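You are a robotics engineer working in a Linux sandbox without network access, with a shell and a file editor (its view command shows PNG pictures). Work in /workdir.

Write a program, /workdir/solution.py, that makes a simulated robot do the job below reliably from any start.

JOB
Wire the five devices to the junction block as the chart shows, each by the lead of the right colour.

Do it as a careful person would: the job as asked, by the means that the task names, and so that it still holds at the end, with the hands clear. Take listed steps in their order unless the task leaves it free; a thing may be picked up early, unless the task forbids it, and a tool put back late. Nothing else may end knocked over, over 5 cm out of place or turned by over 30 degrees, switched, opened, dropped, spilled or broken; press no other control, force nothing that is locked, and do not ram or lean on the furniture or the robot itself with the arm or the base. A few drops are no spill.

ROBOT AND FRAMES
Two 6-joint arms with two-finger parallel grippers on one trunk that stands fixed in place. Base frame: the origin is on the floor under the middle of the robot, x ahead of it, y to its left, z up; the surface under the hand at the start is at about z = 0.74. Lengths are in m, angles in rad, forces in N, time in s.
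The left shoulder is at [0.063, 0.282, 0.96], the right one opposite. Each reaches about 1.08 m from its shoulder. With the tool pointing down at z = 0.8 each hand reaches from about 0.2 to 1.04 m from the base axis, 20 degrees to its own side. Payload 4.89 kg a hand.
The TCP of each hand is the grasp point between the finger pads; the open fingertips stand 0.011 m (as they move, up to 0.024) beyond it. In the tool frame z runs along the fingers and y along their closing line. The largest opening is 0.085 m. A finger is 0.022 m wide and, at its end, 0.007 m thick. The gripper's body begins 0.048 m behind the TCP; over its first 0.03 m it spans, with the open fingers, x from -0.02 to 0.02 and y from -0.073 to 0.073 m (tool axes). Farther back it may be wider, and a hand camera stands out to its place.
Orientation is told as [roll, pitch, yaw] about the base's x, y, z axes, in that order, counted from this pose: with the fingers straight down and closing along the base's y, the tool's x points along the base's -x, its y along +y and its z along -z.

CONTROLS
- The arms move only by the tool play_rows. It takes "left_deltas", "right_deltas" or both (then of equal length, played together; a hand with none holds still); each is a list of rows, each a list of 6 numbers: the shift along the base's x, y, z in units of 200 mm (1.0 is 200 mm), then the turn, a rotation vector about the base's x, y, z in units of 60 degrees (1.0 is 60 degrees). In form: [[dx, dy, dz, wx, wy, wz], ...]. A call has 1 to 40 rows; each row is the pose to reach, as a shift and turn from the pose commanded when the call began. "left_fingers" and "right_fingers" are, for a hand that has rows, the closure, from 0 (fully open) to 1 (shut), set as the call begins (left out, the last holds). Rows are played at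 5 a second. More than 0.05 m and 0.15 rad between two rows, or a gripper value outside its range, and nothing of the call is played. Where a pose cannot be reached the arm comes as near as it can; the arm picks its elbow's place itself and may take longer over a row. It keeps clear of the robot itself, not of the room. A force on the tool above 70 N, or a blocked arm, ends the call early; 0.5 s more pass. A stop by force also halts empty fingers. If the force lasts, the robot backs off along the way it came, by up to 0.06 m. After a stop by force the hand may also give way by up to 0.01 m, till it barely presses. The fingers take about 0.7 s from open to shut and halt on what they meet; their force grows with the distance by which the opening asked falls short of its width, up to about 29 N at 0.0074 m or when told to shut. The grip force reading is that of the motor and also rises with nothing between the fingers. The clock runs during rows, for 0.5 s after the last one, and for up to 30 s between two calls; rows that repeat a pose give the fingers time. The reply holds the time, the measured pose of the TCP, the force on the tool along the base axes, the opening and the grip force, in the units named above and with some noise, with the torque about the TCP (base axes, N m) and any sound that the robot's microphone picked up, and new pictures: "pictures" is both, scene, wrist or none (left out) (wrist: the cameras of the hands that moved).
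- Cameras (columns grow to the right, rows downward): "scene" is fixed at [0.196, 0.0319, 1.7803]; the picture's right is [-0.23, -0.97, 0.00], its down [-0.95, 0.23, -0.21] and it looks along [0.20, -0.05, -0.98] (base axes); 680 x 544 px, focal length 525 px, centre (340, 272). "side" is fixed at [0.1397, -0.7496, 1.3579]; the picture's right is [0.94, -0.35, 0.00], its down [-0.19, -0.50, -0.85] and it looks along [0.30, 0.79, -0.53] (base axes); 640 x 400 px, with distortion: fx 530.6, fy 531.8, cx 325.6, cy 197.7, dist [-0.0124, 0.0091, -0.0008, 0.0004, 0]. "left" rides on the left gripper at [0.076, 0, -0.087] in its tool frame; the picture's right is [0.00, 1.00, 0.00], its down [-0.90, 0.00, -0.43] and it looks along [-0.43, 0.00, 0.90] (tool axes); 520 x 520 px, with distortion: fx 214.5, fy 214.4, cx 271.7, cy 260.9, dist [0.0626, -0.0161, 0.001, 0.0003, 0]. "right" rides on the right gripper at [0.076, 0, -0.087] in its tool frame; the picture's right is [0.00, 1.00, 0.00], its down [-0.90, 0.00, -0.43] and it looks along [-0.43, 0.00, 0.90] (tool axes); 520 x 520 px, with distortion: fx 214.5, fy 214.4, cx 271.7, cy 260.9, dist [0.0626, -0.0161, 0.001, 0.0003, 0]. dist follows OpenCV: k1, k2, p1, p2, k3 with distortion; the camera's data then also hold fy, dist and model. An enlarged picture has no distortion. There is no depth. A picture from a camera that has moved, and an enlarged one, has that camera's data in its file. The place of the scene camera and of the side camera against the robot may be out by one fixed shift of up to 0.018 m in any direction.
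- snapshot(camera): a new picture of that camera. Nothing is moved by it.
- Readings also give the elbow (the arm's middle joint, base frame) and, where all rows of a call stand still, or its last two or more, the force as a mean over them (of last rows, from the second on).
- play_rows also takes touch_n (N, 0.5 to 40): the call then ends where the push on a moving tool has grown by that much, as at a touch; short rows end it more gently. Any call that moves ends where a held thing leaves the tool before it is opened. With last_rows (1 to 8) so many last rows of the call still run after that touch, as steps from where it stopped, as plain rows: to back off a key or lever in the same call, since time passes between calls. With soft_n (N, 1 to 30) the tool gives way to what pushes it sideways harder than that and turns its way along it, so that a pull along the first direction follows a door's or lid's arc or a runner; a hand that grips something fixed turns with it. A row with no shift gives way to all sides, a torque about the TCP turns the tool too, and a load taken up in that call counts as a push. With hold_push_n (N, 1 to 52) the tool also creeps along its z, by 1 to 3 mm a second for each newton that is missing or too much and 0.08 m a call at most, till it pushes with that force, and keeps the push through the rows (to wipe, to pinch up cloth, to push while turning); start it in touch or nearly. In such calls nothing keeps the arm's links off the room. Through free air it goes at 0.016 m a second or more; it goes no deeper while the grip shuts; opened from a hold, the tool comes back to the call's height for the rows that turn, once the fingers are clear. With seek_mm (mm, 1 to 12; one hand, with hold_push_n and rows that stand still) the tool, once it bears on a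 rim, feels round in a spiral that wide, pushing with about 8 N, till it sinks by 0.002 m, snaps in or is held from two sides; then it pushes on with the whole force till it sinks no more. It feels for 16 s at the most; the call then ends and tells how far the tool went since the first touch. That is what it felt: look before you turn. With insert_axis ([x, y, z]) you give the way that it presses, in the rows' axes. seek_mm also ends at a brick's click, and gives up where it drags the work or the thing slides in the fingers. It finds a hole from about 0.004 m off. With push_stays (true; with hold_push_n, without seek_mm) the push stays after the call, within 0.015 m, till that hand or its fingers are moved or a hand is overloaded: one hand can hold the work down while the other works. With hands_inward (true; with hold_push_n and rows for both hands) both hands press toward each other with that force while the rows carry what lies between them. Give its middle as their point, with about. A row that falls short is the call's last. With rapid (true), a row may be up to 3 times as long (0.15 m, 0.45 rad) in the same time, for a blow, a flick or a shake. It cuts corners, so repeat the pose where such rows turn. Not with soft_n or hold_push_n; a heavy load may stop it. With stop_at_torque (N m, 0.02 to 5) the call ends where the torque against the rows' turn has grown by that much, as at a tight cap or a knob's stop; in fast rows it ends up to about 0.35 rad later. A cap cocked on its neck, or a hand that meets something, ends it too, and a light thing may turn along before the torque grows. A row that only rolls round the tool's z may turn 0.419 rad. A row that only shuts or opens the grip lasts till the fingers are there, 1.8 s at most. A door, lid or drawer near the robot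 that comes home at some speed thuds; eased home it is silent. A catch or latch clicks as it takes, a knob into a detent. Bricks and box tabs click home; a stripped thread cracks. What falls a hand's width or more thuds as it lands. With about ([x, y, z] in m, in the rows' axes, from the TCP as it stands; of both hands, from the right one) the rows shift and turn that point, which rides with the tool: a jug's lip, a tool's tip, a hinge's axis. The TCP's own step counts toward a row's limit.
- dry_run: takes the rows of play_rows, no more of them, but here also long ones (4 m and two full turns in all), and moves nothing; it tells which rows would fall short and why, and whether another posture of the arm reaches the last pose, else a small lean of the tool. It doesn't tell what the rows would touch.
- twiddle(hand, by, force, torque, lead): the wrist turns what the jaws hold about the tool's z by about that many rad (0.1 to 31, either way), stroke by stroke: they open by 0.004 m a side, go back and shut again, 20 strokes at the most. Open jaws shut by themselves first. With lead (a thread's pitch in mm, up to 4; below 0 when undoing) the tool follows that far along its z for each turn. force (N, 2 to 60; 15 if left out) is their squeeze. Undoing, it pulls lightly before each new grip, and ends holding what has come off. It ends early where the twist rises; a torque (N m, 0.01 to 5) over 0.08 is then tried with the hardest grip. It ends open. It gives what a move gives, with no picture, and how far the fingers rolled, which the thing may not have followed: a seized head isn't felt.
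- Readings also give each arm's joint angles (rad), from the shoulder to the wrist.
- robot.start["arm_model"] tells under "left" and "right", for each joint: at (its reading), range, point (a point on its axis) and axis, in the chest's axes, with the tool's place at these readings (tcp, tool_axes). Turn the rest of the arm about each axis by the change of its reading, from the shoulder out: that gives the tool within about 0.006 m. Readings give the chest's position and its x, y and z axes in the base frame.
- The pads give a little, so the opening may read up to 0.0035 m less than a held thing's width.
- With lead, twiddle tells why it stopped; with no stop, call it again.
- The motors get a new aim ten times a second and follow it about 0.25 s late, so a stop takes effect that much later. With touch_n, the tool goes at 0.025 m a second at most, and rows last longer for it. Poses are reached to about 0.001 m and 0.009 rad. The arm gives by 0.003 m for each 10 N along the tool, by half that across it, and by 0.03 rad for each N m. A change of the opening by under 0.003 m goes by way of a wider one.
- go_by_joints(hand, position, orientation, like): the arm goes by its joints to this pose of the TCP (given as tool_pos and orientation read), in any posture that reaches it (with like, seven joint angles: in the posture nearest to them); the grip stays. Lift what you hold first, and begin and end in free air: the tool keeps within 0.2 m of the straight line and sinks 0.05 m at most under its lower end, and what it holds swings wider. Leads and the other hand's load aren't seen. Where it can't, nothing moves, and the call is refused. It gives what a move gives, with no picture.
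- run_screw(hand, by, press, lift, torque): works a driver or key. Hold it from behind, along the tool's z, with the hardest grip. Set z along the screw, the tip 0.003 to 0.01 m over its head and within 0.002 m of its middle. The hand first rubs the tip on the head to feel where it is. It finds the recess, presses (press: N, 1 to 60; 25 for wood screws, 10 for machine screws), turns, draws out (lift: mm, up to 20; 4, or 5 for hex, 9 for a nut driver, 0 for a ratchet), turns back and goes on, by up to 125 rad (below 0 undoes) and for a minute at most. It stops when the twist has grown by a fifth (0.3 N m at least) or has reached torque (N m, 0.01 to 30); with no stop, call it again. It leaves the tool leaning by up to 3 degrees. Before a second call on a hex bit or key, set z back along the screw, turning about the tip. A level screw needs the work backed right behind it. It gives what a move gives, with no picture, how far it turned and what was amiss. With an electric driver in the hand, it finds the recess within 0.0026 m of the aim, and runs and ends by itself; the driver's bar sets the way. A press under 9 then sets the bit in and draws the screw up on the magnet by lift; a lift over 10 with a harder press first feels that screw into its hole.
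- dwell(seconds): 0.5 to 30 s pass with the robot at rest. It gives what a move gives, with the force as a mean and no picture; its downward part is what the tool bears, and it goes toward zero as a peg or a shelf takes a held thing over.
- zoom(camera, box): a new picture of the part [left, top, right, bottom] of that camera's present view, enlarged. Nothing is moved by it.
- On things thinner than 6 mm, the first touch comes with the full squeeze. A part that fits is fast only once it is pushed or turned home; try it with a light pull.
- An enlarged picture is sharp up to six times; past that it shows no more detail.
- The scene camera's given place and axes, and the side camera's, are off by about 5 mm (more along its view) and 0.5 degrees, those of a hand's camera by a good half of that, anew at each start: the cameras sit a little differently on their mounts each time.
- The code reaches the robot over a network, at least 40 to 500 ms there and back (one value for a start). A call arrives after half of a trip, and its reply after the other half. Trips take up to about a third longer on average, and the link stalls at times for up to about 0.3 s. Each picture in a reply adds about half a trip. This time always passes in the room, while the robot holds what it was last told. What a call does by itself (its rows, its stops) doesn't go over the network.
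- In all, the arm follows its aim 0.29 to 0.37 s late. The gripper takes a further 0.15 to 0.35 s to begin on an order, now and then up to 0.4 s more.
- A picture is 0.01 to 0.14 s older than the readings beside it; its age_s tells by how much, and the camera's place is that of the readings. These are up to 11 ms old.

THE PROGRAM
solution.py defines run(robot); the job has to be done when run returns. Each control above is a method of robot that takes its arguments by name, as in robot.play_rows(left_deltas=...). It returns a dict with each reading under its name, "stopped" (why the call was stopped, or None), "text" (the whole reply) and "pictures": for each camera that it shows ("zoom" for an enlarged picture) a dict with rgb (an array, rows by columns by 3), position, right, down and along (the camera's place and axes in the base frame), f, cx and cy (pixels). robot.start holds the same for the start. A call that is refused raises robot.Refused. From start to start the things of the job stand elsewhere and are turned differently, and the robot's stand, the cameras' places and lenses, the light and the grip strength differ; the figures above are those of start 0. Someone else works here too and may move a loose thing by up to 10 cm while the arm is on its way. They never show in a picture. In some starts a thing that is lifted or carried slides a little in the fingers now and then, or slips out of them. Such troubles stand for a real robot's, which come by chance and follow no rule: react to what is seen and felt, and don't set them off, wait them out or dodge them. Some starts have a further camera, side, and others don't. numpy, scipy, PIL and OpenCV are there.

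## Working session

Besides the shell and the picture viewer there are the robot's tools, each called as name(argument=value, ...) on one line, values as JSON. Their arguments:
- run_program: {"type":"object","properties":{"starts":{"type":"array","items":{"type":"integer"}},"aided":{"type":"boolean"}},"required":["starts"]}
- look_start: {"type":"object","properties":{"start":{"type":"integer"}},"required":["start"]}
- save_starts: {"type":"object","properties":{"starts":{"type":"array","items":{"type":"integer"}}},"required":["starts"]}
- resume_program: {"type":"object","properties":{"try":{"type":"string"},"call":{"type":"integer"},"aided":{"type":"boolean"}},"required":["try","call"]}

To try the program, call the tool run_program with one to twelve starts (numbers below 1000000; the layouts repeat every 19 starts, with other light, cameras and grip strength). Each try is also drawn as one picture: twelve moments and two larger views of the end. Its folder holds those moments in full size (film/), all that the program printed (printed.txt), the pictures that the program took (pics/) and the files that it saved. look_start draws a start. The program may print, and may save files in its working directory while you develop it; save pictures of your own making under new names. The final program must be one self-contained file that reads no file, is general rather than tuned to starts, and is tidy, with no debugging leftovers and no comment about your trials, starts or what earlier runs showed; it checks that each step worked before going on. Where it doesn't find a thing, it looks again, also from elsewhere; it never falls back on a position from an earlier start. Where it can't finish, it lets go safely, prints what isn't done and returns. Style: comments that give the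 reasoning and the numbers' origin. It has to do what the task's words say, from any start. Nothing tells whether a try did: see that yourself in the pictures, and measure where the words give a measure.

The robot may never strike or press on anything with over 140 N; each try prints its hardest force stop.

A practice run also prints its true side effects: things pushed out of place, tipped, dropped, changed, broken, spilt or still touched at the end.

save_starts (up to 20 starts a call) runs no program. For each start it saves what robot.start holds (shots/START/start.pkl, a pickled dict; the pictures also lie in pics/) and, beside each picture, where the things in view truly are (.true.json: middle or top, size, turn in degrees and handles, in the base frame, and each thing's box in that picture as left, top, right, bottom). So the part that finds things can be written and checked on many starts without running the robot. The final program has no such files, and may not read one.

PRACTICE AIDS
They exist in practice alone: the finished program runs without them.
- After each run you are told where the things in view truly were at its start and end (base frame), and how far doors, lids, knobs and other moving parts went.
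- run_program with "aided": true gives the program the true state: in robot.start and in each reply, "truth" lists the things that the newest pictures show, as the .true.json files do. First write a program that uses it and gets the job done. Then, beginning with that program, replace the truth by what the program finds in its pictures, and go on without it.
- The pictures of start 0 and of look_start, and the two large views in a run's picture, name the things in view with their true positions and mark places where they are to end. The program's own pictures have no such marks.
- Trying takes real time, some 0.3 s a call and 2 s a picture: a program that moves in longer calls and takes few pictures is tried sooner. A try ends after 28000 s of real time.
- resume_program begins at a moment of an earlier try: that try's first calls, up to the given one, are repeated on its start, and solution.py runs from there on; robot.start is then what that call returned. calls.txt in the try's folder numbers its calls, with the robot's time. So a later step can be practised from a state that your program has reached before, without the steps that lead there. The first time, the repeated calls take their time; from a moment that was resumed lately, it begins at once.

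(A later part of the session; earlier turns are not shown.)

View /workdir/v/a.png

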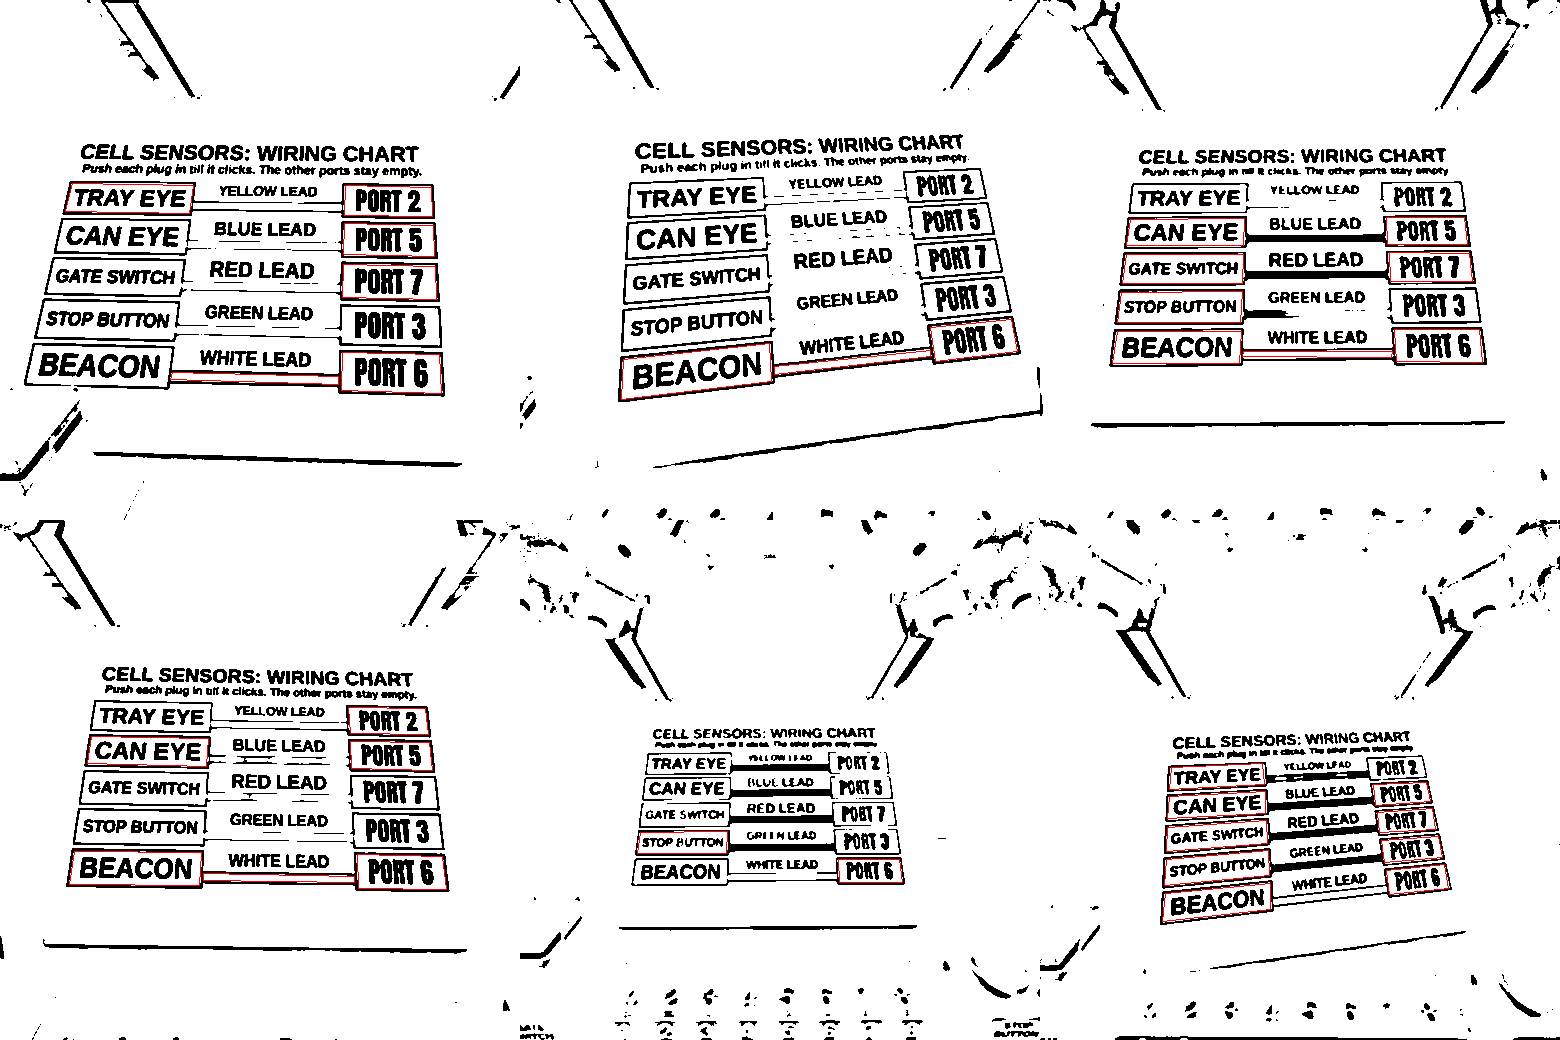

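```bash
cd /workdir/dev && wc -l src/*.py debug.py && cat build.sh && cat src/10_head.py src/20_row.py
```

```text
   92 src/10_head.py
  183 src/20_row.py
  217 src/30_table.py
  108 src/32_chart.py
   71 src/35_close.py
  148 src/40_arm.py
  154 src/45_grips.py
  386 src/50_job.py
   72 debug.py
 1431 total
#!/bin/bash
# build.sh [debug]: joins the parts into solution.py
cd /workdir/dev; cat src/*.py > sol.py
if [ "$1" = debug ]; then cat sol.py debug.py > ../solution.py; elif [ "$1" = final ]; then cp sol.py ../solution.py; fi
"""Wire five devices to a junction block, each by the lead that the chart names."""
import cv2
import numpy as np
from scipy import ndimage
from scipy.optimize import least_squares, minimize
from scipy.spatial.transform import Rotation

HANDS = ("left", "right")
UP = np.array([0.0, 0.0, 1.0])
TABLE_Z = 0.74          # the task's figure; refined from the sockets' height

# A plug along its axis, from the middle of its coloured barrel (measured in enlarged pictures).
BOOT_END, BARREL_END, COLLAR_END, PIN_END = -0.021, 0.011, 0.019, 0.029
BARREL_R, CABLE_R, CABLE_LENGTH = 0.007, 0.00225, 0.5

# The sockets, measured the same way: a hole in a flat silver ring on an upright face.
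SOCKET_HEIGHT = 0.04
HOLE_R, RING_INNER_R, RING_OUTER_R = 0.003, 0.0098, 0.0126
PORTS, PORT_PITCH = 8, 0.033


def unit(v):
    return np.asarray(v, float) / np.linalg.norm(v)


def heading(yaw):
    return np.array([np.cos(yaw), np.sin(yaw), 0.0])


def wrap(angle):
    return (angle + np.pi) % (2 * np.pi) - np.pi


def grid(origin, across, down, width, height, res):
    """Points of a plane, one for each pixel of a picture of it."""
    u, v = np.meshgrid(np.arange(width) * res, np.arange(height) * res)
    return origin + u[..., None] * np.asarray(across) + v[..., None] * np.asarray(down)


def peaks(response, spacing, least):
    """Rows and columns of the local maxima above a level, the highest first."""
    top = (response == ndimage.maximum_filter(response, spacing)) & (response > least)
    found = np.argwhere(top)
    return found[np.argsort(-response[top])]


# ------------------------------------------------------------------ pictures

class Picture:
    """An enlarged picture (so without distortion) and its camera.

    mount holds the camera's errors: shift and turn in its own axes, and share of the focal length.
    """

    def __init__(self, data, mount=np.zeros(7)):
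        self.data = data
        self.rgb = np.asarray(data["rgb"], np.float32)
        self.centre = np.array([data["cx"], data["cy"]])
        self.place(mount)

    def place(self, mount):
        axes = np.array([self.data[key] for key in ("right", "down", "along")], float).T
        self.position = np.asarray(self.data["position"]) + axes @ mount[:3]
        self.axes = axes @ Rotation.from_rotvec(mount[3:6]).as_matrix()
        self.f = self.data["f"] * (1 + mount[6])

    def project(self, points):
        seen = (np.asarray(points) - self.position) @ self.axes
        depth = np.maximum(seen[..., 2:], 1e-3)
        return self.f * seen[..., :2] / depth + self.centre

    def holds(self, points, margin=0):
        pixels = self.project(points)
        size = np.array(self.rgb.shape[1::-1]) - 1
        return ((pixels >= margin) & (pixels <= size - margin)).all(-1)

    def sample(self, points, image=None):
        """The picture's values at an array (rows, columns, 3) of points."""
        pixels = self.project(points).astype(np.float32)
        return cv2.remap(self.rgb if image is None else image, pixels[..., 0], pixels[..., 1],
                         cv2.INTER_LINEAR, borderMode=cv2.BORDER_REPLICATE)

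    def onto_level(self, points, z):
        """Where these points appear on the level z."""
        rays = np.asarray(points) - self.position
        return self.position + rays * (z - self.position[2]) / rays[..., 2:]


def gradient(image, sigma):
    smooth = cv2.GaussianBlur(image, (0, 0), sigma)
    return cv2.Sobel(smooth, -1, 1, 0, scale=1 / 8), cv2.Sobel(smooth, -1, 0, 1, scale=1 / 8)


# ------------------------------------------------------------------ the row of sockets

def ring_kernels(res):
    """Weights on the circles of a socket's edges, with the doubled angle of their normals."""
    n = int(np.ceil(0.015 / res))
    v, u = np.mgrid[-n:n + 1, -n:n + 1] * res
    radius, angle = np.hypot(u, v), np.arctan2(v, u)
    blur = max(0.0004, 0.7 * res)
    weight = sum(np.exp(-0.5 * ((radius - r) / blur) ** 2) * share
                 for r, share in ((HOLE_R, 2.0), (RING_INNER_R, 1.0), (RING_OUTER_R, 1.0)))
    weight /= weight.sum()
    return [(weight * f(2 * angle)).astype(np.float32) for f in (np.cos, np.sin)]


def ring_response(face, res):
    """How well the edges round each pixel of a face's picture run along a socket's circles.

    Only an edge's direction counts, not which side is brighter: the silver ring is lighter than
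    the block but darker than the yellow housing. The result is about 1 for a perfect ring.
    """
    gx, gy = gradient(np.log(face + 12), max(0.7, 0.0003 / res))
    along, across = (gx * gx - gy * gy).sum(-1), (2 * gx * gy).sum(-1)
    strength = np.hypot(along, across) + (40 * res) ** 2      # grain stays under 4 % a mm
    cos_kernel, sin_kernel = ring_kernels(res)
    return (cv2.filter2D(along / strength, -1, cos_kernel)
            + cv2.filter2D(across / strength, -1, sin_kernel))


def face_picture(picture, centre, left, half_width, half_height, res):
    """The upright plane through centre, seen from the front; and the point of each pixel."""
    n, m = int(half_width / res), int(half_height / res)
    points = grid(centre + res * (n * left + m * UP), -left, -UP, 2 * n + 1, 2 * m + 1, res)
    return picture.sample(points), points


def measure_ring(picture, guess, left, reach):
    """The middle of the socket within reach of guess, on guess's plane; None if there is none."""
    res = 0.0002
    face, points = face_picture(picture, guess, left, 0.015 + reach, 0.015 + reach, res)
    if not picture.holds(guess + 0.014 * np.array([left, -left, UP, -UP])).all():
        return None
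    edge = int(0.015 / res)
    response = ring_response(face, res)[edge:-edge, edge:-edge]
    v, u = np.unravel_index(response.argmax(), response.shape)
    if response[v, u] < 0.35 or min(u, v) == 0 or max(u, v) == len(response) - 1:
        return None
    top = np.clip(response - 0.85 * response[v, u], 0, None)
    return np.tensordot(top / top.sum(), points[edge:-edge, edge:-edge], 2)


def find_ports(pictures):
    """The block's eight ports, from left to right, in pictures taken from one place; or None.

    Upright planes are swept over the table at the sockets' height. Eight rings at even steps are
    the block, and their known pitch then gives their distance from the camera.
    """
    res, left = 0.001, np.array([0.0, 1.0, 0.0])
    depths = np.arange(0.42, 0.85, 0.003)
    response = np.zeros((len(depths), 1001), np.float32)
    places = np.zeros(response.shape + (3,))
    for row, x in enumerate(depths):
        for picture in pictures:
            centre = np.array([x, 0.0, TABLE_Z + SOCKET_HEIGHT])
            face, points = face_picture(picture, centre, left, 0.5005, 0.0165, res)
            places[row] = points[16]
            rings = ring_response(face, res)[16] * picture.holds(points[16], 12)
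            response[row] = np.maximum(response[row], rings)
    found = peaks(response, (5, 9), 0.2)[:40]
    spots, scores = places[tuple(found.T)], response[tuple(found.T)]
    best, ports = 0.0, None
    for first in spots:
        for last in spots:
            pitch = np.linalg.norm(last - first) / (PORTS - 1)
            if first[1] < last[1] or abs(pitch / PORT_PITCH - 1) > 0.15:
                continue
            row = np.linspace(first, last, PORTS)
            off = np.linalg.norm(row[:, None] - spots, axis=2)
            score = scores[off.argmin(1)].sum()
            if (off.min(1) < 0.004).all() and score > best:
                eye = pictures[0].position
                best, ports = score, eye + (row - eye) * PORT_PITCH / pitch
    return ports


def find_device_sockets(pictures, ports):
    """The five best rings in line with the ports and beside the block, from left to right."""
    res, left = 0.0005, unit(ports[0] - ports[-1])
    best = 0
    for picture in pictures:
        face, points = face_picture(picture, ports.mean(0), left, 0.55, 0.022, res)
        middle = len(face) // 2
        points = points[middle]
        rings = ring_response(face, res)[middle - 8:middle + 9].max(0)
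        best = np.maximum(best, rings * picture.holds(points, 12))
    best[np.abs((points - ports.mean(0)) @ left) < (PORTS + 1) / 2 * PORT_PITCH] = 0
    found = peaks(best, int(0.08 / res), 0.25)[:5, 0]
    return points[np.sort(found)]


def fit_sockets(pictures, guesses):
    """Each hand camera's mounting error, the sockets' places, and how well that fits the pictures.

    pictures tells for each the hand that took it. Seen from several sides, a socket fixes both its
    own place and the camera's, which is off by some 3 mm, 0.3 degrees and 1 % in scale.
    """
    left = unit((guesses[0] - guesses[-1]) * [1, 1, 0])
    rings = [(picture, k, measure_ring(picture, guess, left, 0.012))
             for picture in pictures for k, guess in enumerate(guesses)]
    sightings = [(picture, k, picture.project(ring)) for picture, k, ring in rings if ring is not None]
    spread = np.tile([0.003] * 3 + [0.005] * 3 + [0.01], 2)

    def split(values):
        return dict(zip(HANDS, values[:14].reshape(2, 7))), values[14:].reshape(-1, 3)

    def misses(values):
        mounts, sockets = split(values)
        for picture, hand in pictures.items():
            picture.place(mounts[hand])
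        return np.array([(picture.project(sockets[k]) - pixel) / picture.f
                         * np.linalg.norm(sockets[k] - picture.position)
                         for picture, k, pixel in sightings])

    def residuals(values):
        sockets = split(values)[1]
        off = sockets - sockets.mean(0)
        along = unit((off[0] - off[-1]) * [1, 1, 0])
        off_line = off - np.outer(off @ along, along)
        return np.concatenate([misses(values).ravel() / 0.00015, values[:14] / spread,
                               off_line.ravel() / 0.0003, (sockets - guesses).ravel() / 0.05])

    fit = least_squares(residuals, np.concatenate([np.zeros(14), np.ravel(guesses)]),
                        loss="soft_l1", x_scale=0.001)
    return *split(fit.x), np.median(np.linalg.norm(misses(fit.x), axis=1))


class Row:
    """The sockets from left to right, and the room that the block and the devices take."""

    def __init__(self, sockets, first_port):
        self.sockets = sockets
        self.ports = list(range(first_port, first_port + PORTS))
        self.devices = [k for k in range(len(sockets)) if k not in self.ports]
        self.centre = sockets[self.ports].mean(0)
        self.left = unit((sockets[0] - sockets[-1]) * [1, 1, 0])
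        self.inward = np.cross(self.left, UP)
        self.yaw = np.arctan2(self.inward[1], self.inward[0])
        self.table = self.centre[2] - SOCKET_HEIGHT
        self.edge = -np.inf                             # the depth of the table's near edge, once seen
        self.filled = {}                                # socket's number: colour of its plug

    def local(self, points):
        """Depth behind the sockets' face, distance to the left of the block's middle, height."""
        axes = np.array([self.inward, self.left, UP]).T
        return (np.asarray(points) - self.centre + SOCKET_HEIGHT * UP) @ axes

    def point(self, depth, left, height):
        return self.centre + depth * self.inward + left * self.left + (height - SOCKET_HEIGHT) * UP

    def holding(self, colour):
        return [k for k, own in self.filled.items() if own == colour]

    def seat(self, k):
        """Where the middle of a plug's barrel is when it is home in socket k."""
        return self.sockets[k] - COLLAR_END * self.inward

    def clearance(self, points, but=None):
        """The least distance of the points from the row, the chart and the plugs that are in.

        Sizes are from pictures; every device counts as wide and as tall as the beacon.
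        """
        along = self.local(self.sockets)[:, 1]
        boxes = [((0, -0.137, 0), (0.08, 0.137, 0.073)),
                 ((0.08, -0.6, 0), (0.5, 0.6, 0.165)), ((0.14, -0.6, 0), (0.5, 0.6, 0.27))]
        boxes += [((0, along[k] - 0.034, 0), (0.08, along[k] + 0.034, 0.165)) for k in self.devices]
        boxes += [((-0.055, along[k] - 0.007, 0.03), (0, along[k] + 0.007, 0.047))
                  for k in self.filled if k != but]
        low, high = np.array(boxes, float).transpose(1, 0, 2)
        points = self.local(points).reshape(-1, 1, 3)
        points = points[points[:, 0, 0] > -0.1]
        outside = np.maximum(np.maximum(low - points, points - high), 0)
        return np.linalg.norm(outside, axis=2).min(initial=0.045)
```

```bash
cd /workdir/dev && cat src/30_table.py src/32_chart.py
```

```text
# ------------------------------------------------------------------ the leads on the table

# Each lead's tint against the table: log of red/green and of blue/green, less the table's own.
# Taking the table off removes the light's strength and the camera's colour cast.
TINTS = {"yellow": (0.04, -1.2), "blue": (-0.55, 0.7), "red": (0.9, 0.04),
         "green": (-0.84, -0.29), "white": (-0.13, 0.15)}


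def ramp(values, low, high):
    return np.clip((values - low) / (high - low), 0, 1)


def tint(logs):
    return logs[..., [0, 2]] - logs[..., 1:2]


def colour_shares(logs):
    """For each lead, how far (0 to 1) each pixel has its colour; logs are taken against the table."""
    shares = {}
    for colour, own in TINTS.items():
        size = np.hypot(*own)
        along = tint(logs) @ unit(own)
        aside = np.abs(tint(logs) @ unit([own[1], -own[0]]))
        if colour == "white":       # 0.8 lighter than the table, but with hardly a tint
            share = (ramp(logs[..., 1], 0.2, 0.5) * ramp(along, 0.02, 0.1)
                     * ramp(np.hypot(along - size, aside), 0.3, 0.2))
        else:
            share = ramp(along / size, 0.3, 0.55) * ramp(aside / np.maximum(along, 0.1), 0.7, 0.4)
        shares[colour] = share.astype(np.float32)
    return shares


def disc(radius):
    size = 2 * int(round(radius)) + 1
    return cv2.getStructuringElement(cv2.MORPH_ELLIPSE, (size, size))


def patch(along, aside, radius):
    """Points (along, aside, up) on the upper side of a cylinder."""
    return np.array([(s, t, np.sqrt(max(radius ** 2 - t * t, 0))) for s in along for t in aside])


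class Plug:
    def __init__(self, colour, centre, yaw, score=0.0):
        self.colour, self.centre, self.yaw, self.score = colour, centre, wrap(yaw), score
        self.axis = heading(yaw)
        self.side = np.cross(UP, self.axis)

    def points(self, local):
        return self.centre + np.asarray(local) @ np.array([self.axis, self.side, UP])

    def local(self, points):
        return (np.asarray(points) - self.centre) @ np.array([self.axis, self.side, UP]).T


class TableView:
    """A plan of a part of the table, from pictures taken at one place, and the plugs on it."""

    # What a plug looks like: (mask, points, weight). The boot and the cable tell rear from front.
    LOOK = (("own", patch(np.linspace(-0.009, 0.009, 7), np.linspace(-0.0055, 0.0055, 5), BARREL_R), 1.0),
            ("own", patch(np.linspace(-0.008, 0.008, 5), (-0.0095, 0.0095), 0), -0.3),
            ("own", patch((0.0135, 0.016), (-0.005, -0.003, 0.003, 0.005), BARREL_R), -0.2),
            ("dark", patch((-0.019, -0.017, -0.015), (-0.0015, 0, 0.0015), 0.0035), 0.4),
            ("own", patch((-0.029, -0.026, -0.0235), (0,), 0), 0.2))

    def __init__(self, pictures, row, low, high, res):
        self.pictures, self.row, self.res = pictures, row, res
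        self.origin = np.array([low[0], low[1], row.table + 0.004])
        width, height = ((np.asarray(high) - low)[:2] / res).astype(int)
        points = grid(self.origin, (1, 0, 0), (0, 1, 0), width, height, res)
        self.rgb = np.zeros((height, width, 3), np.float32)
        self.seen = np.zeros((height, width), bool)
        for picture in pictures:
            held = picture.holds(points, 1)
            self.rgb[held] = picture.sample(points)[held]
            self.seen |= held
        self.depth = row.local(points)[..., 0]
        self.seen &= (self.depth < 0) & (self.depth > row.edge)
        logs = np.log(self.rgb + 8) - np.log(self.bare_table() + 8)
        logs[~self.seen] = 0
        self.shares = colour_shares(logs)
        self.dark = (ramp(-logs.max(-1), 0.2, 0.55) * ramp(tint(logs) @ unit(TINTS["white"]), -0.05, 0.05)
                     ).astype(np.float32)
        for k, colour in row.filled.items():            # only the loose plugs are sought
            for mask in (self.shares[colour], self.dark):
                self.paint(mask, Plug(colour, row.seat(k), row.yaw), 0.002, 0.0)
        self.plugs = [plug for colour in TINTS for plug in self.find_plugs(colour)]

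    def bare_table(self):
        """The table without the leads: a median over 5 cm, which follows the arms' shadows."""
        filled = self.rgb.astype(np.uint8)
        filled[~self.seen] = np.median(filled[self.seen], 0) if self.seen.any() else 0
        small = cv2.resize(filled, None, fx=self.res / 0.002, fy=self.res / 0.002,
                           interpolation=cv2.INTER_AREA)
        return cv2.resize(cv2.medianBlur(small, 25), filled.shape[1::-1]).astype(np.float32)

    def near_edge(self):
        """The depth of the table's near edge: the sharpest change of tint along the whole row."""
        depths = np.arange(-0.44, -0.15, 0.003)
        strips = [self.seen & (np.abs(self.depth - depth) < 0.0015) for depth in depths]
        depths, tints = zip(*[(depth, np.median(tint(np.log(self.rgb[strip] + 8)), 0))
                              for depth, strip in zip(depths, strips) if strip.sum() > 300])
        change = np.linalg.norm(np.subtract(tints[2:], tints[:-2]), axis=1)
        return depths[change.argmax() + 2] if change.max() > 0.1 else depths[0]

    def pixels(self, points):
        return (self.pictures[0].onto_level(points, self.origin[2]) - self.origin)[..., :2] / self.res

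    def at(self, mask, points):
        pixels = np.moveaxis(self.pixels(points), -1, 0)
        return ndimage.map_coordinates(mask, pixels[::-1], np.float32, order=1)

    def paint(self, mask, plug, swell, value):
        """Set a mask to this value where the plug, thicker by swell, appears."""
        rings = ((BOOT_END, 0.003), (-BARREL_END, BARREL_R), (COLLAR_END, BARREL_R), (PIN_END, 0.0025))
        outline = [(s, (r + swell) * np.cos(turn), (r + swell) * np.sin(turn))
                   for s, r in rings for turn in np.arange(12) * np.pi / 6]
        corners = np.round(self.pixels(plug.points(outline))).astype(np.int32)
        cv2.fillConvexPoly(mask, cv2.convexHull(corners), value)

    def likeness(self, colour, centres, yaws):
        """How well a plug fits at each of these places; 1.6 at the most."""
        cos, sin = np.cos(yaws)[:, None], np.sin(yaws)[:, None]
        total = 0
        for mask, local, weight in self.LOOK:
            s, t, up = local.T
            points = centres[:, None] + np.stack([s * cos - t * sin, s * sin + t * cos, up + 0 * cos], -1)
            total += weight * self.at(self.dark if mask == "dark" else self.shares[colour], points).mean(1)
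        return total

    def find_plugs(self, colour):
        """The plugs of this colour that lie on the table, two at the most."""
        kernel = disc(0.0055 / self.res).astype(np.float32)
        thick = cv2.filter2D(self.shares[colour], -1, kernel / kernel.sum())
        fits = []
        for v, u in peaks(cv2.GaussianBlur(thick, (0, 0), 0.001 / self.res), int(0.007 / self.res), 0.55)[:12]:
            spot = self.origin + self.res * np.array([u, v, 0])
            spot = self.pictures[0].onto_level(spot, self.row.table + 0.011) - 0.004 * UP
            best = np.array([0.0, 0.0, 0.0])
            for reach, step, turn, turn_step in ((0.008, 0.002, np.pi, 0.17), (0.002, 0.0005, 0.2, 0.04)):
                shifts, turns = np.arange(-reach, 1.01 * reach, step), np.arange(-turn, turn, turn_step)
                tries = best + np.stack(np.meshgrid(shifts, shifts, turns), -1).reshape(-1, 3)
                scores = self.likeness(colour, spot + tries * [1, 1, 0], tries[:, 2])
                best = tries[scores > scores.max() - 0.01]
                best = best[np.abs(wrap(best[:, 2] - best[0, 2])) < 0.5].mean(0)
            fits.append(Plug(colour, spot + best * [1, 1, 0], best[2], scores.max()))
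        plugs = []
        for plug in sorted(fits, key=lambda fit: -fit.score):
            if plug.score > 0.95 and all(np.linalg.norm(plug.centre - other.centre) > 0.012 for other in plugs):
                plugs.append(plug)
        return plugs[:2 - len(self.row.holding(colour))]

    def plugs_of(self, colour):
        return [plug for plug in self.plugs if plug.colour == colour]

    def trace(self, colour, start, yaw):
        """The course of a cable from start on: points 5 mm apart, and the heading at each.

        Many courses are followed at once, and bends cost, so the best runs straight over crossings.
        """
        mask = cv2.GaussianBlur(self.shares[colour], (0, 0), 0.001 / self.res)
        turns = np.linspace(-0.36, 0.36, 9)
        courses, scores = np.array([[[start[0], start[1], self.row.table + CABLE_R, yaw]]]), np.zeros(1)
        best, best_score = courses[0], 0.0
        for _ in range(int(CABLE_LENGTH / 0.005)):
            ends = np.repeat(courses[:, -1], len(turns), 0)
            bends = np.tile(turns, len(courses))
            ends[:, 3] += bends
            ends[:, :2] += 0.005 * np.c_[np.cos(ends[:, 3]), np.sin(ends[:, 3])]
            scores = np.repeat(scores, len(turns)) + self.at(mask, ends[:, :3]) - 0.3 - 2 * bends ** 2
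            order = np.argsort(-scores)
            distinct = np.unique(np.round(ends[order] / [0.002, 0.002, 1, 0.15]), axis=0, return_index=True)[1]
            kept = order[np.sort(distinct)[:200]]
            courses = np.concatenate([courses[kept // len(turns)], ends[kept, None]], 1)
            scores = scores[kept]
            if scores[0] > best_score:
                best, best_score = courses[0], scores[0]
            elif scores[0] < best_score - 3:            # nothing for 5 cm
                break
        return best[:, :3], best[:, 3]

    def on_cable(self, colour, point, yaw):
        """The nearest point of a cable that runs about this way, and its heading; or None."""
        mask = cv2.GaussianBlur(self.shares[colour], (0, 0), 0.0015 / self.res)
        side, along = np.cross(UP, heading(yaw)), np.linspace(-0.012, 0.012, 9)[:, None]
        fits = [(self.at(mask, point + off * side + along * heading(yaw + turn)).mean() - 8 * abs(off), off, turn)
                for off in np.arange(-0.045, 0.045, 0.001) for turn in np.arange(-0.5, 0.51, 0.1)]
        score, off, turn = max(fits)
        return (point + off * side, yaw + turn) if score > 0.35 else None

    def others(self, colour):
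        return np.max([share for own, share in self.shares.items() if own != colour], 0)

    def clutter(self, colour, plug=None, course=()):
        """A mask of the cables (1) and plugs (2), without this plug and this stretch of its cable."""
        own = self.shares[colour].copy()
        for other in self.plugs_of(colour):
            self.paint(own, other, 0.0 if other is not plug else 0.001, 2.0 * (other is not plug))
        if len(course):
            cv2.polylines(own, [np.round(self.pixels(course)).astype(np.int32)], False, 0.0, int(0.008 / self.res))
        mask = np.maximum(own, self.others(colour))
        for other in self.plugs:
            if other.colour != colour:
                self.paint(mask, other, 0.0, 2.0)
        return mask

    def covered(self, colour, points):
        """For points on top of a lead, whether another one lies across it there."""
        return (self.at(self.others(colour), points) > 0.6) & (self.at(self.shares[colour], points) < 0.4)

    def spots(self, clutter):
        """Places to lay a plug, well away from the row and the edge, and a cost for each."""
        depth, along = np.meshgrid(np.arange(self.row.edge + 0.09, -0.1, 0.015), np.arange(-0.4, 0.41, 0.015))
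        spots = self.row.point(depth.reshape(-1, 1), along.reshape(-1, 1), CABLE_R)
        crowd = cv2.GaussianBlur(np.where(self.seen, clutter, 0.1), (0, 0), 0.016 / self.res)
        return spots, 2.5 * self.at(crowd, spots) + 0.5 * np.abs(depth.ravel() + 0.17)


# ------------------------------------------------------------------ the chart

# The chart's names are printed in the type of the devices' labels, and its port numbers in that of
# the numbers on the block's front. So it is read by comparing them, and no alphabet is needed.
# Where that print stands over a socket: the height of its middle, half its width and its height.
LABEL, NUMBER = (0.0243, 0.0188, 0.009), (0.0237, 0.008, 0.0088)


def stretches(flags):
    return [part[0] for part in ndimage.find_objects(ndimage.label(flags)[0])]


def trimmed(ink):
    return ink[ndimage.find_objects((ink > 0.5).astype(int))[0]]


def inked(grey):
    """Dark print as 1, its ground as 0."""
    return ramp(grey, *np.percentile(grey, (75, 2)))


def signature(ink, width):
    """Print stretched to one size, as a vector whose product with another is their correlation."""
    ink = cv2.resize(trimmed(ink).astype(np.float32), (width, 20), interpolation=cv2.INTER_AREA)
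    ink = cv2.GaussianBlur(ink, (0, 0), 0.8)
    return unit(ink - ink.mean()).ravel()


def name_signature(grey):
    """A name's lines are set side by side, with a word's space (0.4 of their height) between."""
    ink = inked(grey)
    lines = [trimmed(ink[rows]) for rows in stretches((ink > 0.5).any(1))]
    height = max(len(line) for line in lines)
    return signature(np.hstack([np.pad(line, ((0, height - len(line)), (0, round(0.4 * height))))
                                for line in lines if len(line) > height / 2]), 60)


def number_signature(grey):
    """That of the last character that is about as tall as the line."""
    ink = trimmed(inked(grey))
    characters = [trimmed(ink[:, columns]) for columns in stretches((ink > 0.5).any(0))]
    return signature(max(characters[::-1], key=lambda character: len(character) > 0.7 * len(ink)), 12)


def prints_over(socket, left, pictures, place):
    """The print over a socket, seen from the front, in each of the pictures that shows it."""
    faces = [(picture, *face_picture(picture, socket + place[0] * UP, left, *place[1:], 0.0002))
             for picture in pictures]
    return [face.mean(-1) for picture, face, points in faces if picture.holds(points).all()]


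def chart_middle(picture, distance):
    """The point, this far away, round which a picture holds the most fine dark print."""
    strokes = cv2.morphologyEx(cv2.GaussianBlur(picture.rgb.mean(-1), (0, 0), 1), cv2.MORPH_BLACKHAT, disc(3))
    dense = cv2.GaussianBlur(strokes, (0, 0), 0.11 * picture.f / distance, borderType=cv2.BORDER_CONSTANT)
    pixel = np.unravel_index(dense.argmax(), dense.shape)[::-1]
    return picture.position + distance * picture.axes @ np.append((pixel - picture.centre) / picture.f, 1)


def chart_boxes(grey):
    """The corners (clockwise from top left) of the two boxes in each of five rows; or None."""
    grey = cv2.GaussianBlur(grey, (0, 0), 0.7)
    paper = cv2.morphologyEx(grey, cv2.MORPH_CLOSE, disc(4))
    for share in (0.8, 0.86, 0.9, 0.93):        # a blurred outline is only a little darker than paper
        boxes = []
        for outline in cv2.findContours(np.uint8(grey > share * paper), cv2.RETR_LIST, cv2.CHAIN_APPROX_NONE)[0]:
            points, area = outline[:, 0], cv2.contourArea(outline, oriented=True)
            corners = points[[np.argmax(points @ way) for way in ((-1, -1), (1, -1), (1, 1), (-1, 1))]]
            width, height = np.ptp(corners, axis=0)
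            if -area > 1000 and 0.93 < -area / (cv2.contourArea(corners) + 1) < 1.15 and 1.5 < width / height < 5:
                boxes.append(corners)
        boxes.sort(key=lambda corners: corners[0, 0])
        columns = np.array(boxes[:5]), np.array(boxes[-5:])
        if len(boxes) >= 10 and all(column[:, 0, 0].max() + 20 < column[:, 1, 0].min() for column in columns):
            return list(zip(*(column[np.argsort(column[:, 0, 1])] for column in columns)))
    return None


def straightened(image, corners):
    """What lies within four corners, less a margin for the outline."""
    frame = np.float32([(-6, -5), (246, -5), (246, 75), (-6, 75)])
    return cv2.warpPerspective(image, cv2.getPerspectiveTransform(np.float32(corners), frame), (240, 70))


def chart_likenesses(picture, row, faces):
    """How well each row of the chart fits each lead, each device and each port; None if unseen."""
    rgb = np.ascontiguousarray(picture.rgb[::-1, ::-1])     # the hand's camera is upside down here
    grey = rgb.mean(-1)
    boxes = chart_boxes(grey)
    if boxes is None:
        return None
    labels = [[name_signature(face) for face in prints_over(row.sockets[k], row.left, faces, LABEL)]
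              for k in row.devices]
    numbers = [[number_signature(-face) for face in prints_over(row.sockets[k], row.left, faces, NUMBER)]
               for k in row.ports]
    leads, devices, ports = [], [], []
    for name_box, port_box in boxes:
        between = straightened(rgb, [name_box[1], port_box[0], port_box[3], name_box[2]])
        tints = tint(np.log(np.median(between, 1) + 8))
        tints -= np.median(tints, 0)
        bar = tints[np.linalg.norm(tints, axis=1).argmax()]
        leads.append([-np.linalg.norm(bar - own) for own in TINTS.values()])
        name, number = name_signature(straightened(grey, name_box)), number_signature(straightened(grey, port_box))
        devices.append([max((name @ label for label in seen), default=0) for seen in labels])
        ports.append([max((number @ other for other in seen), default=0) for seen in numbers])
    return [np.array(table) for table in (leads, devices, ports)]
```

```bash
cd /workdir/dev && cat src/35_close.py src/40_arm.py
```

```text
# ------------------------------------------------------------------ a plug from close behind

def plug_edges():
    """Short pieces of the edges that a plug shows from behind and above, in its own axes."""
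    def spot(s, radius, angle):
        return s, radius * np.sin(angle), radius * np.cos(angle)

    arcs = ((BOOT_END, CABLE_R, 1.2, 12), (-BARREL_END, 0.0044, 1.7, 14),
            (BARREL_END, BARREL_R, 1.1, 12), (COLLAR_END, 0.00725, 1.0, 7))
    pieces = [(spot(s, radius, angle), spot(s, radius, angle + 0.01))
              for s, radius, reach, count in arcs for angle in np.linspace(-reach, reach, count)]
    pieces += [[spot(BOOT_END + 0.01 * share, 0.0028 + 0.0016 * share, angle) for share in (t, t + 0.01)]
               for angle in (-1.8, 1.8) for t in np.linspace(0.1, 0.8, 6)]     # the boot's sides
    return np.array(pieces)


def fit_plug(picture, plug, ways, ranges, stiffness=0.0):
    """Move a plug till its edges lie on the picture's; as with the rings, their direction counts.

    Each of the ways is a shift (along, aside, up) and a pitch (pin up), to be tried over its range;
    stiffness holds it back. The result is the best such move and its score, 1 at the most.
    """
    res = np.linalg.norm(plug.centre - picture.position) / picture.f
    s, t, up = np.moveaxis(plug_edges(), -1, 0)

    def edge_field(blur):
        gx, gy = gradient(np.log(picture.rgb + 12), max(0.7, blur / res))
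        doubled = ((gx + 1j * gy) ** 2).sum(-1)
        return doubled / (np.abs(doubled) + (0.08 * res / blur) ** 2)

    def scores(field, amounts):
        moves = amounts @ ways
        cos, sin = np.cos(moves[:, 3, None, None]), np.sin(moves[:, 3, None, None])
        local = np.stack([s * cos - up * sin, t + 0 * cos, s * sin + up * cos], -1)
        pixels = picture.project(plug.points(local + moves[:, None, None, :3]))
        runs = (pixels[:, :, 1] - pixels[:, :, 0]) @ [1, 1j]
        seen = ndimage.map_coordinates(field, np.moveaxis(pixels[:, :, 0], -1, 0)[::-1], order=1)
        return -(seen * np.conj(runs) / runs).real.mean(1) - (stiffness * amounts ** 2).sum(1)

    tries = np.stack(np.meshgrid(*ranges, indexing="ij"), -1)
    rough = scores(edge_field(0.0004), tries.reshape(-1, len(ways))).reshape(tries.shape[:-1])
    field, step = edge_field(0.0002), np.array([values[1] - values[0] for values in ranges])
    fits = [minimize(lambda x: -scores(field, x[None] * step)[0], first, method="Nelder-Mead",
                     options={"initial_simplex": first + 0.7 * np.eye(len(ways) + 1, len(ways)), "xatol": 0.03})
            for first in tries[tuple(peaks(rough, 3, -1)[:4].T)] / step]
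    best = min(fits, key=lambda fit: fit.fun)
    return best.x * step @ ways, -best.fun


def held_plug(picture, centre, yaw):
    """The plug between the pads, expected at centre: its true middle, its pitch, and the score.

    The pitch shows in how short the plug looks. Its distance from the camera shows only in its
    width, so that is kept near to what was expected.
    """
    plug = Plug(None, centre, yaw)
    ray = unit(plug.local(picture.position) * [1, 0, 1])
    ways = np.array([[ray[2], 0, -ray[0], 0], [0, 1, 0, 0], [*ray, 0], [0, 0, 0, 1]])
    ranges = (np.arange(-0.009, 0.009, 0.0004), np.arange(-0.002, 0.0021, 0.0005), (-0.002, 0.002),
              np.arange(-0.5, 0.4, 0.03))
    move, score = fit_plug(picture, plug, ways, ranges, np.array([0, 0, 3000, 0.2]))
    return plug.points(move[:3]), move[3], score


def seated_plug(picture, seat, yaw):
    """How far the plug in a socket stands out from its seat; None if there is no plug."""
    ranges = np.arange(-0.009, 0.003, 0.0004), np.arange(-0.003, 0.003, 0.0004)
    move, score = fit_plug(picture, Plug(None, seat, yaw), np.eye(4)[:2], ranges)
    note("      seated", move[:2], round(score, 2))
    return -move[0] if score > 0.35 else None

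# ------------------------------------------------------------------ the arms

CAMERA = np.array([0.076, 0.0, -0.087])         # in the tool's axes, as the task gives them
CAMERA_AXES = np.array([[0.0, 1.0, 0.0], [-0.903, 0.0, -0.43], [-0.43, 0.0, 0.903]]).T
OPEN = 0.085


class Pose:
    """Where a hand is. With a positive lean it stands back from its fingertips, like a pen."""

    def __init__(self, position, yaw=0.0, lean=0.0, roll=0.0):
        self.position = np.array(position, float)
        self.yaw, self.lean, self.roll = yaw, lean, roll
        self.values = np.append(self.position, (yaw, lean, roll))
        self.turn = Rotation.from_euler("xyz", [roll, -lean, yaw])
        self.axes = self.turn.as_matrix() * [-1, 1, -1]

    def shifted(self, by):
        return Pose(self.position + by, self.yaw, self.lean, self.roll)

    def raised_to(self, z):
        return self.shifted(max(z - self.position[2], 0) * UP)

    def points(self, local):
        return self.position + np.asarray(local) @ self.axes.T

    def local(self, points):
        return (np.asarray(points) - self.position) @ self.axes


def placed(local, point, yaw, lean):
    """The pose that brings a point given in the tool's axes to this place."""
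    return Pose(point - Pose(np.zeros(3), yaw, lean).points(local), yaw, lean)


def viewpoint(target, distance, tilt, yaw, lean):
    """The pose from which the camera sees target at this distance and tilt from the vertical."""
    return placed(CAMERA, target - distance * (np.sin(tilt) * heading(yaw) - np.cos(tilt) * UP), yaw, lean)


def steps(way, step, turn):
    """Poses along a way from its first pose on, no farther apart than step and turn."""
    poses = []
    for start, end in zip(way, way[1:]):
        change = end.values - start.values
        count = max(np.linalg.norm(change[:3]) / step, np.linalg.norm(change[3:]) / turn, 1)
        poses += [Pose(values[:3], *values[3:])
                  for values in np.linspace(start.values, end.values, int(np.ceil(count)) + 1)[1:]]
    return poses


def hand_outline(opening):
    """Points on the outside of a hand, in the tool's axes; its sizes are measured in pictures."""
    half = opening / 2
    # z, and there the half sizes in x and y: pads, fingers, knuckles, body, wrist
    sections = np.array([(0.024, 0.011, half + 0.007), (0.017, 0.011, half + 0.014),
                         (-0.005, 0.011, half + 0.014), (-0.02, 0.014, half + 0.033),
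                         (-0.07, 0.02, max(0.068, half + 0.033)), (-0.105, 0.0375, 0.043),
                         (-0.2, 0.045, 0.045), (-0.26, 0.06, 0.06)])[::-1]
    z = np.union1d(sections[:, 0], np.arange(-0.26, 0.024, 0.015))
    x, y = (np.interp(z, sections[:, 0], sections[:, k]) for k in (1, 2))
    body = [np.c_[a * x, b * y, z] for a in (-1, 1) for b in (-1, -0.5, 0, 0.5, 1)]
    corners = np.array([(a, b, c) for a in (-1, 1) for b in (-1, 1) for c in (-1, 1)])
    camera = [0.081, 0, -0.1] + 0.017 * corners
    front_box = [-0.042, 0, -0.104] + corners * [0.013, 0.018, 0.019]
    return np.vstack(body + [camera, front_box])


class Arm:
    """One arm with its hand and camera."""

    def __init__(self, robot, hand, sounds):
        self.robot, self.hand, self.sounds = robot, hand, sounds
        self.side = 1 if hand == "left" else -1
        self.lens = robot.start["pictures"][hand]
        self.mount = np.zeros(7)
        self.pose, self.aim = Pose(np.zeros(3)), np.zeros(3)
        self.read(robot.start)

    def call(self, control, **arguments):
        reply = getattr(self.robot, control)(**arguments)
        self.sounds.update(sound for sound in ("snap", "pop") if sound in str(reply.get("heard")))
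        return reply

    def read(self, reply):
        roll, pitch, yaw = reply[f"{self.hand}_orientation"]
        yaw = self.pose.yaw + wrap(yaw - self.pose.yaw)     # the wrist can turn beyond a half turn
        self.pose = Pose(reply[f"{self.hand}_tool_pos"], yaw, -pitch, roll)
        self.force = np.array(reply[f"{self.hand}_wrist_force"])
        self.width = reply[f"{self.hand}_grip_width"]
        # Rows count from the aim of the last call. The hand misses that by 0.6 mm at random and
        # gives way under load, so the aim is reckoned up, and drawn to the readings in free air.
        miss = self.pose.position - self.aim
        if reply["stopped"] or np.linalg.norm(miss) > 0.01:
            self.aim = self.pose.position
        elif np.linalg.norm(self.force) < 2:
            self.aim = self.aim + 0.25 * miss

    def rows(self, poses):
        rows = [np.append((pose.position - self.aim) / 0.2,
                          (pose.turn * self.pose.turn.inv()).as_rotvec() / (np.pi / 3)).tolist()
                for pose in poses]
        return {f"{self.hand}_deltas": rows}

    def reaches(self, way):
        poses = steps([self.pose] + way, 0.3, 0.8)
        return "fall short" not in self.call("dry_run", **self.rows(poses))["text"]

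    def move(self, way, opening=None, step=0.04, rest=1, **options):
        """Go through these poses, and stay at the last for rest rows; False if it was stopped."""
        if opening is not None:
            options[f"{self.hand}_fingers"] = 1 - opening / OPEN
        poses = steps([self.pose.shifted(self.aim - self.pose.position)] + way, step, 0.13) + way[-1:] * rest
        for first in range(0, len(poses), 38):
            reply = self.call("play_rows", **self.rows(poses[first:first + 38]), **options)
            self.aim = poses[first:first + 38][-1].position
            self.read(reply)
            if reply["stopped"]:
                return False
        return True

    def stay(self, rows, **options):
        self.read(self.call("play_rows", **{f"{self.hand}_deltas": [[0.0] * 6] * rows}, **options))

    def grip(self, opening):
        """Set the fingers without moving the hand; six rows give them time to get there."""
        self.stay(6, **{f"{self.hand}_fingers": 1 - opening / OPEN})

    def holds(self, widths):
        return widths[0] < self.width < widths[1]

    def relax(self):
        """Stop pushing. The arm gives by 0.3 mm for each newton, so its aim lies that far ahead."""
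        if np.linalg.norm(self.force) > 3:
            self.aim = self.pose.position - 0.0003 * self.force
            self.move([self.pose])

    def zoom(self, left, top, size):
        left, top = np.clip(np.round([left, top]), 0, len(self.lens["rgb"]) - size).astype(int).tolist()
        reply = self.call("zoom", camera=self.hand, box=[left, top, left + size, top + size])
        return Picture(reply["pictures"]["zoom"], self.mount)

    def look(self, target, size):
        """An enlarged picture of size by size pixels of the camera's view, round a point."""
        x, y, z = (self.pose.local(target) - CAMERA) @ CAMERA_AXES
        off = self.lens["f"] * np.array([x, y]) / z - size / 2
        return self.zoom(self.lens["cx"] + off[0], self.lens["cy"] + off[1], size)
```

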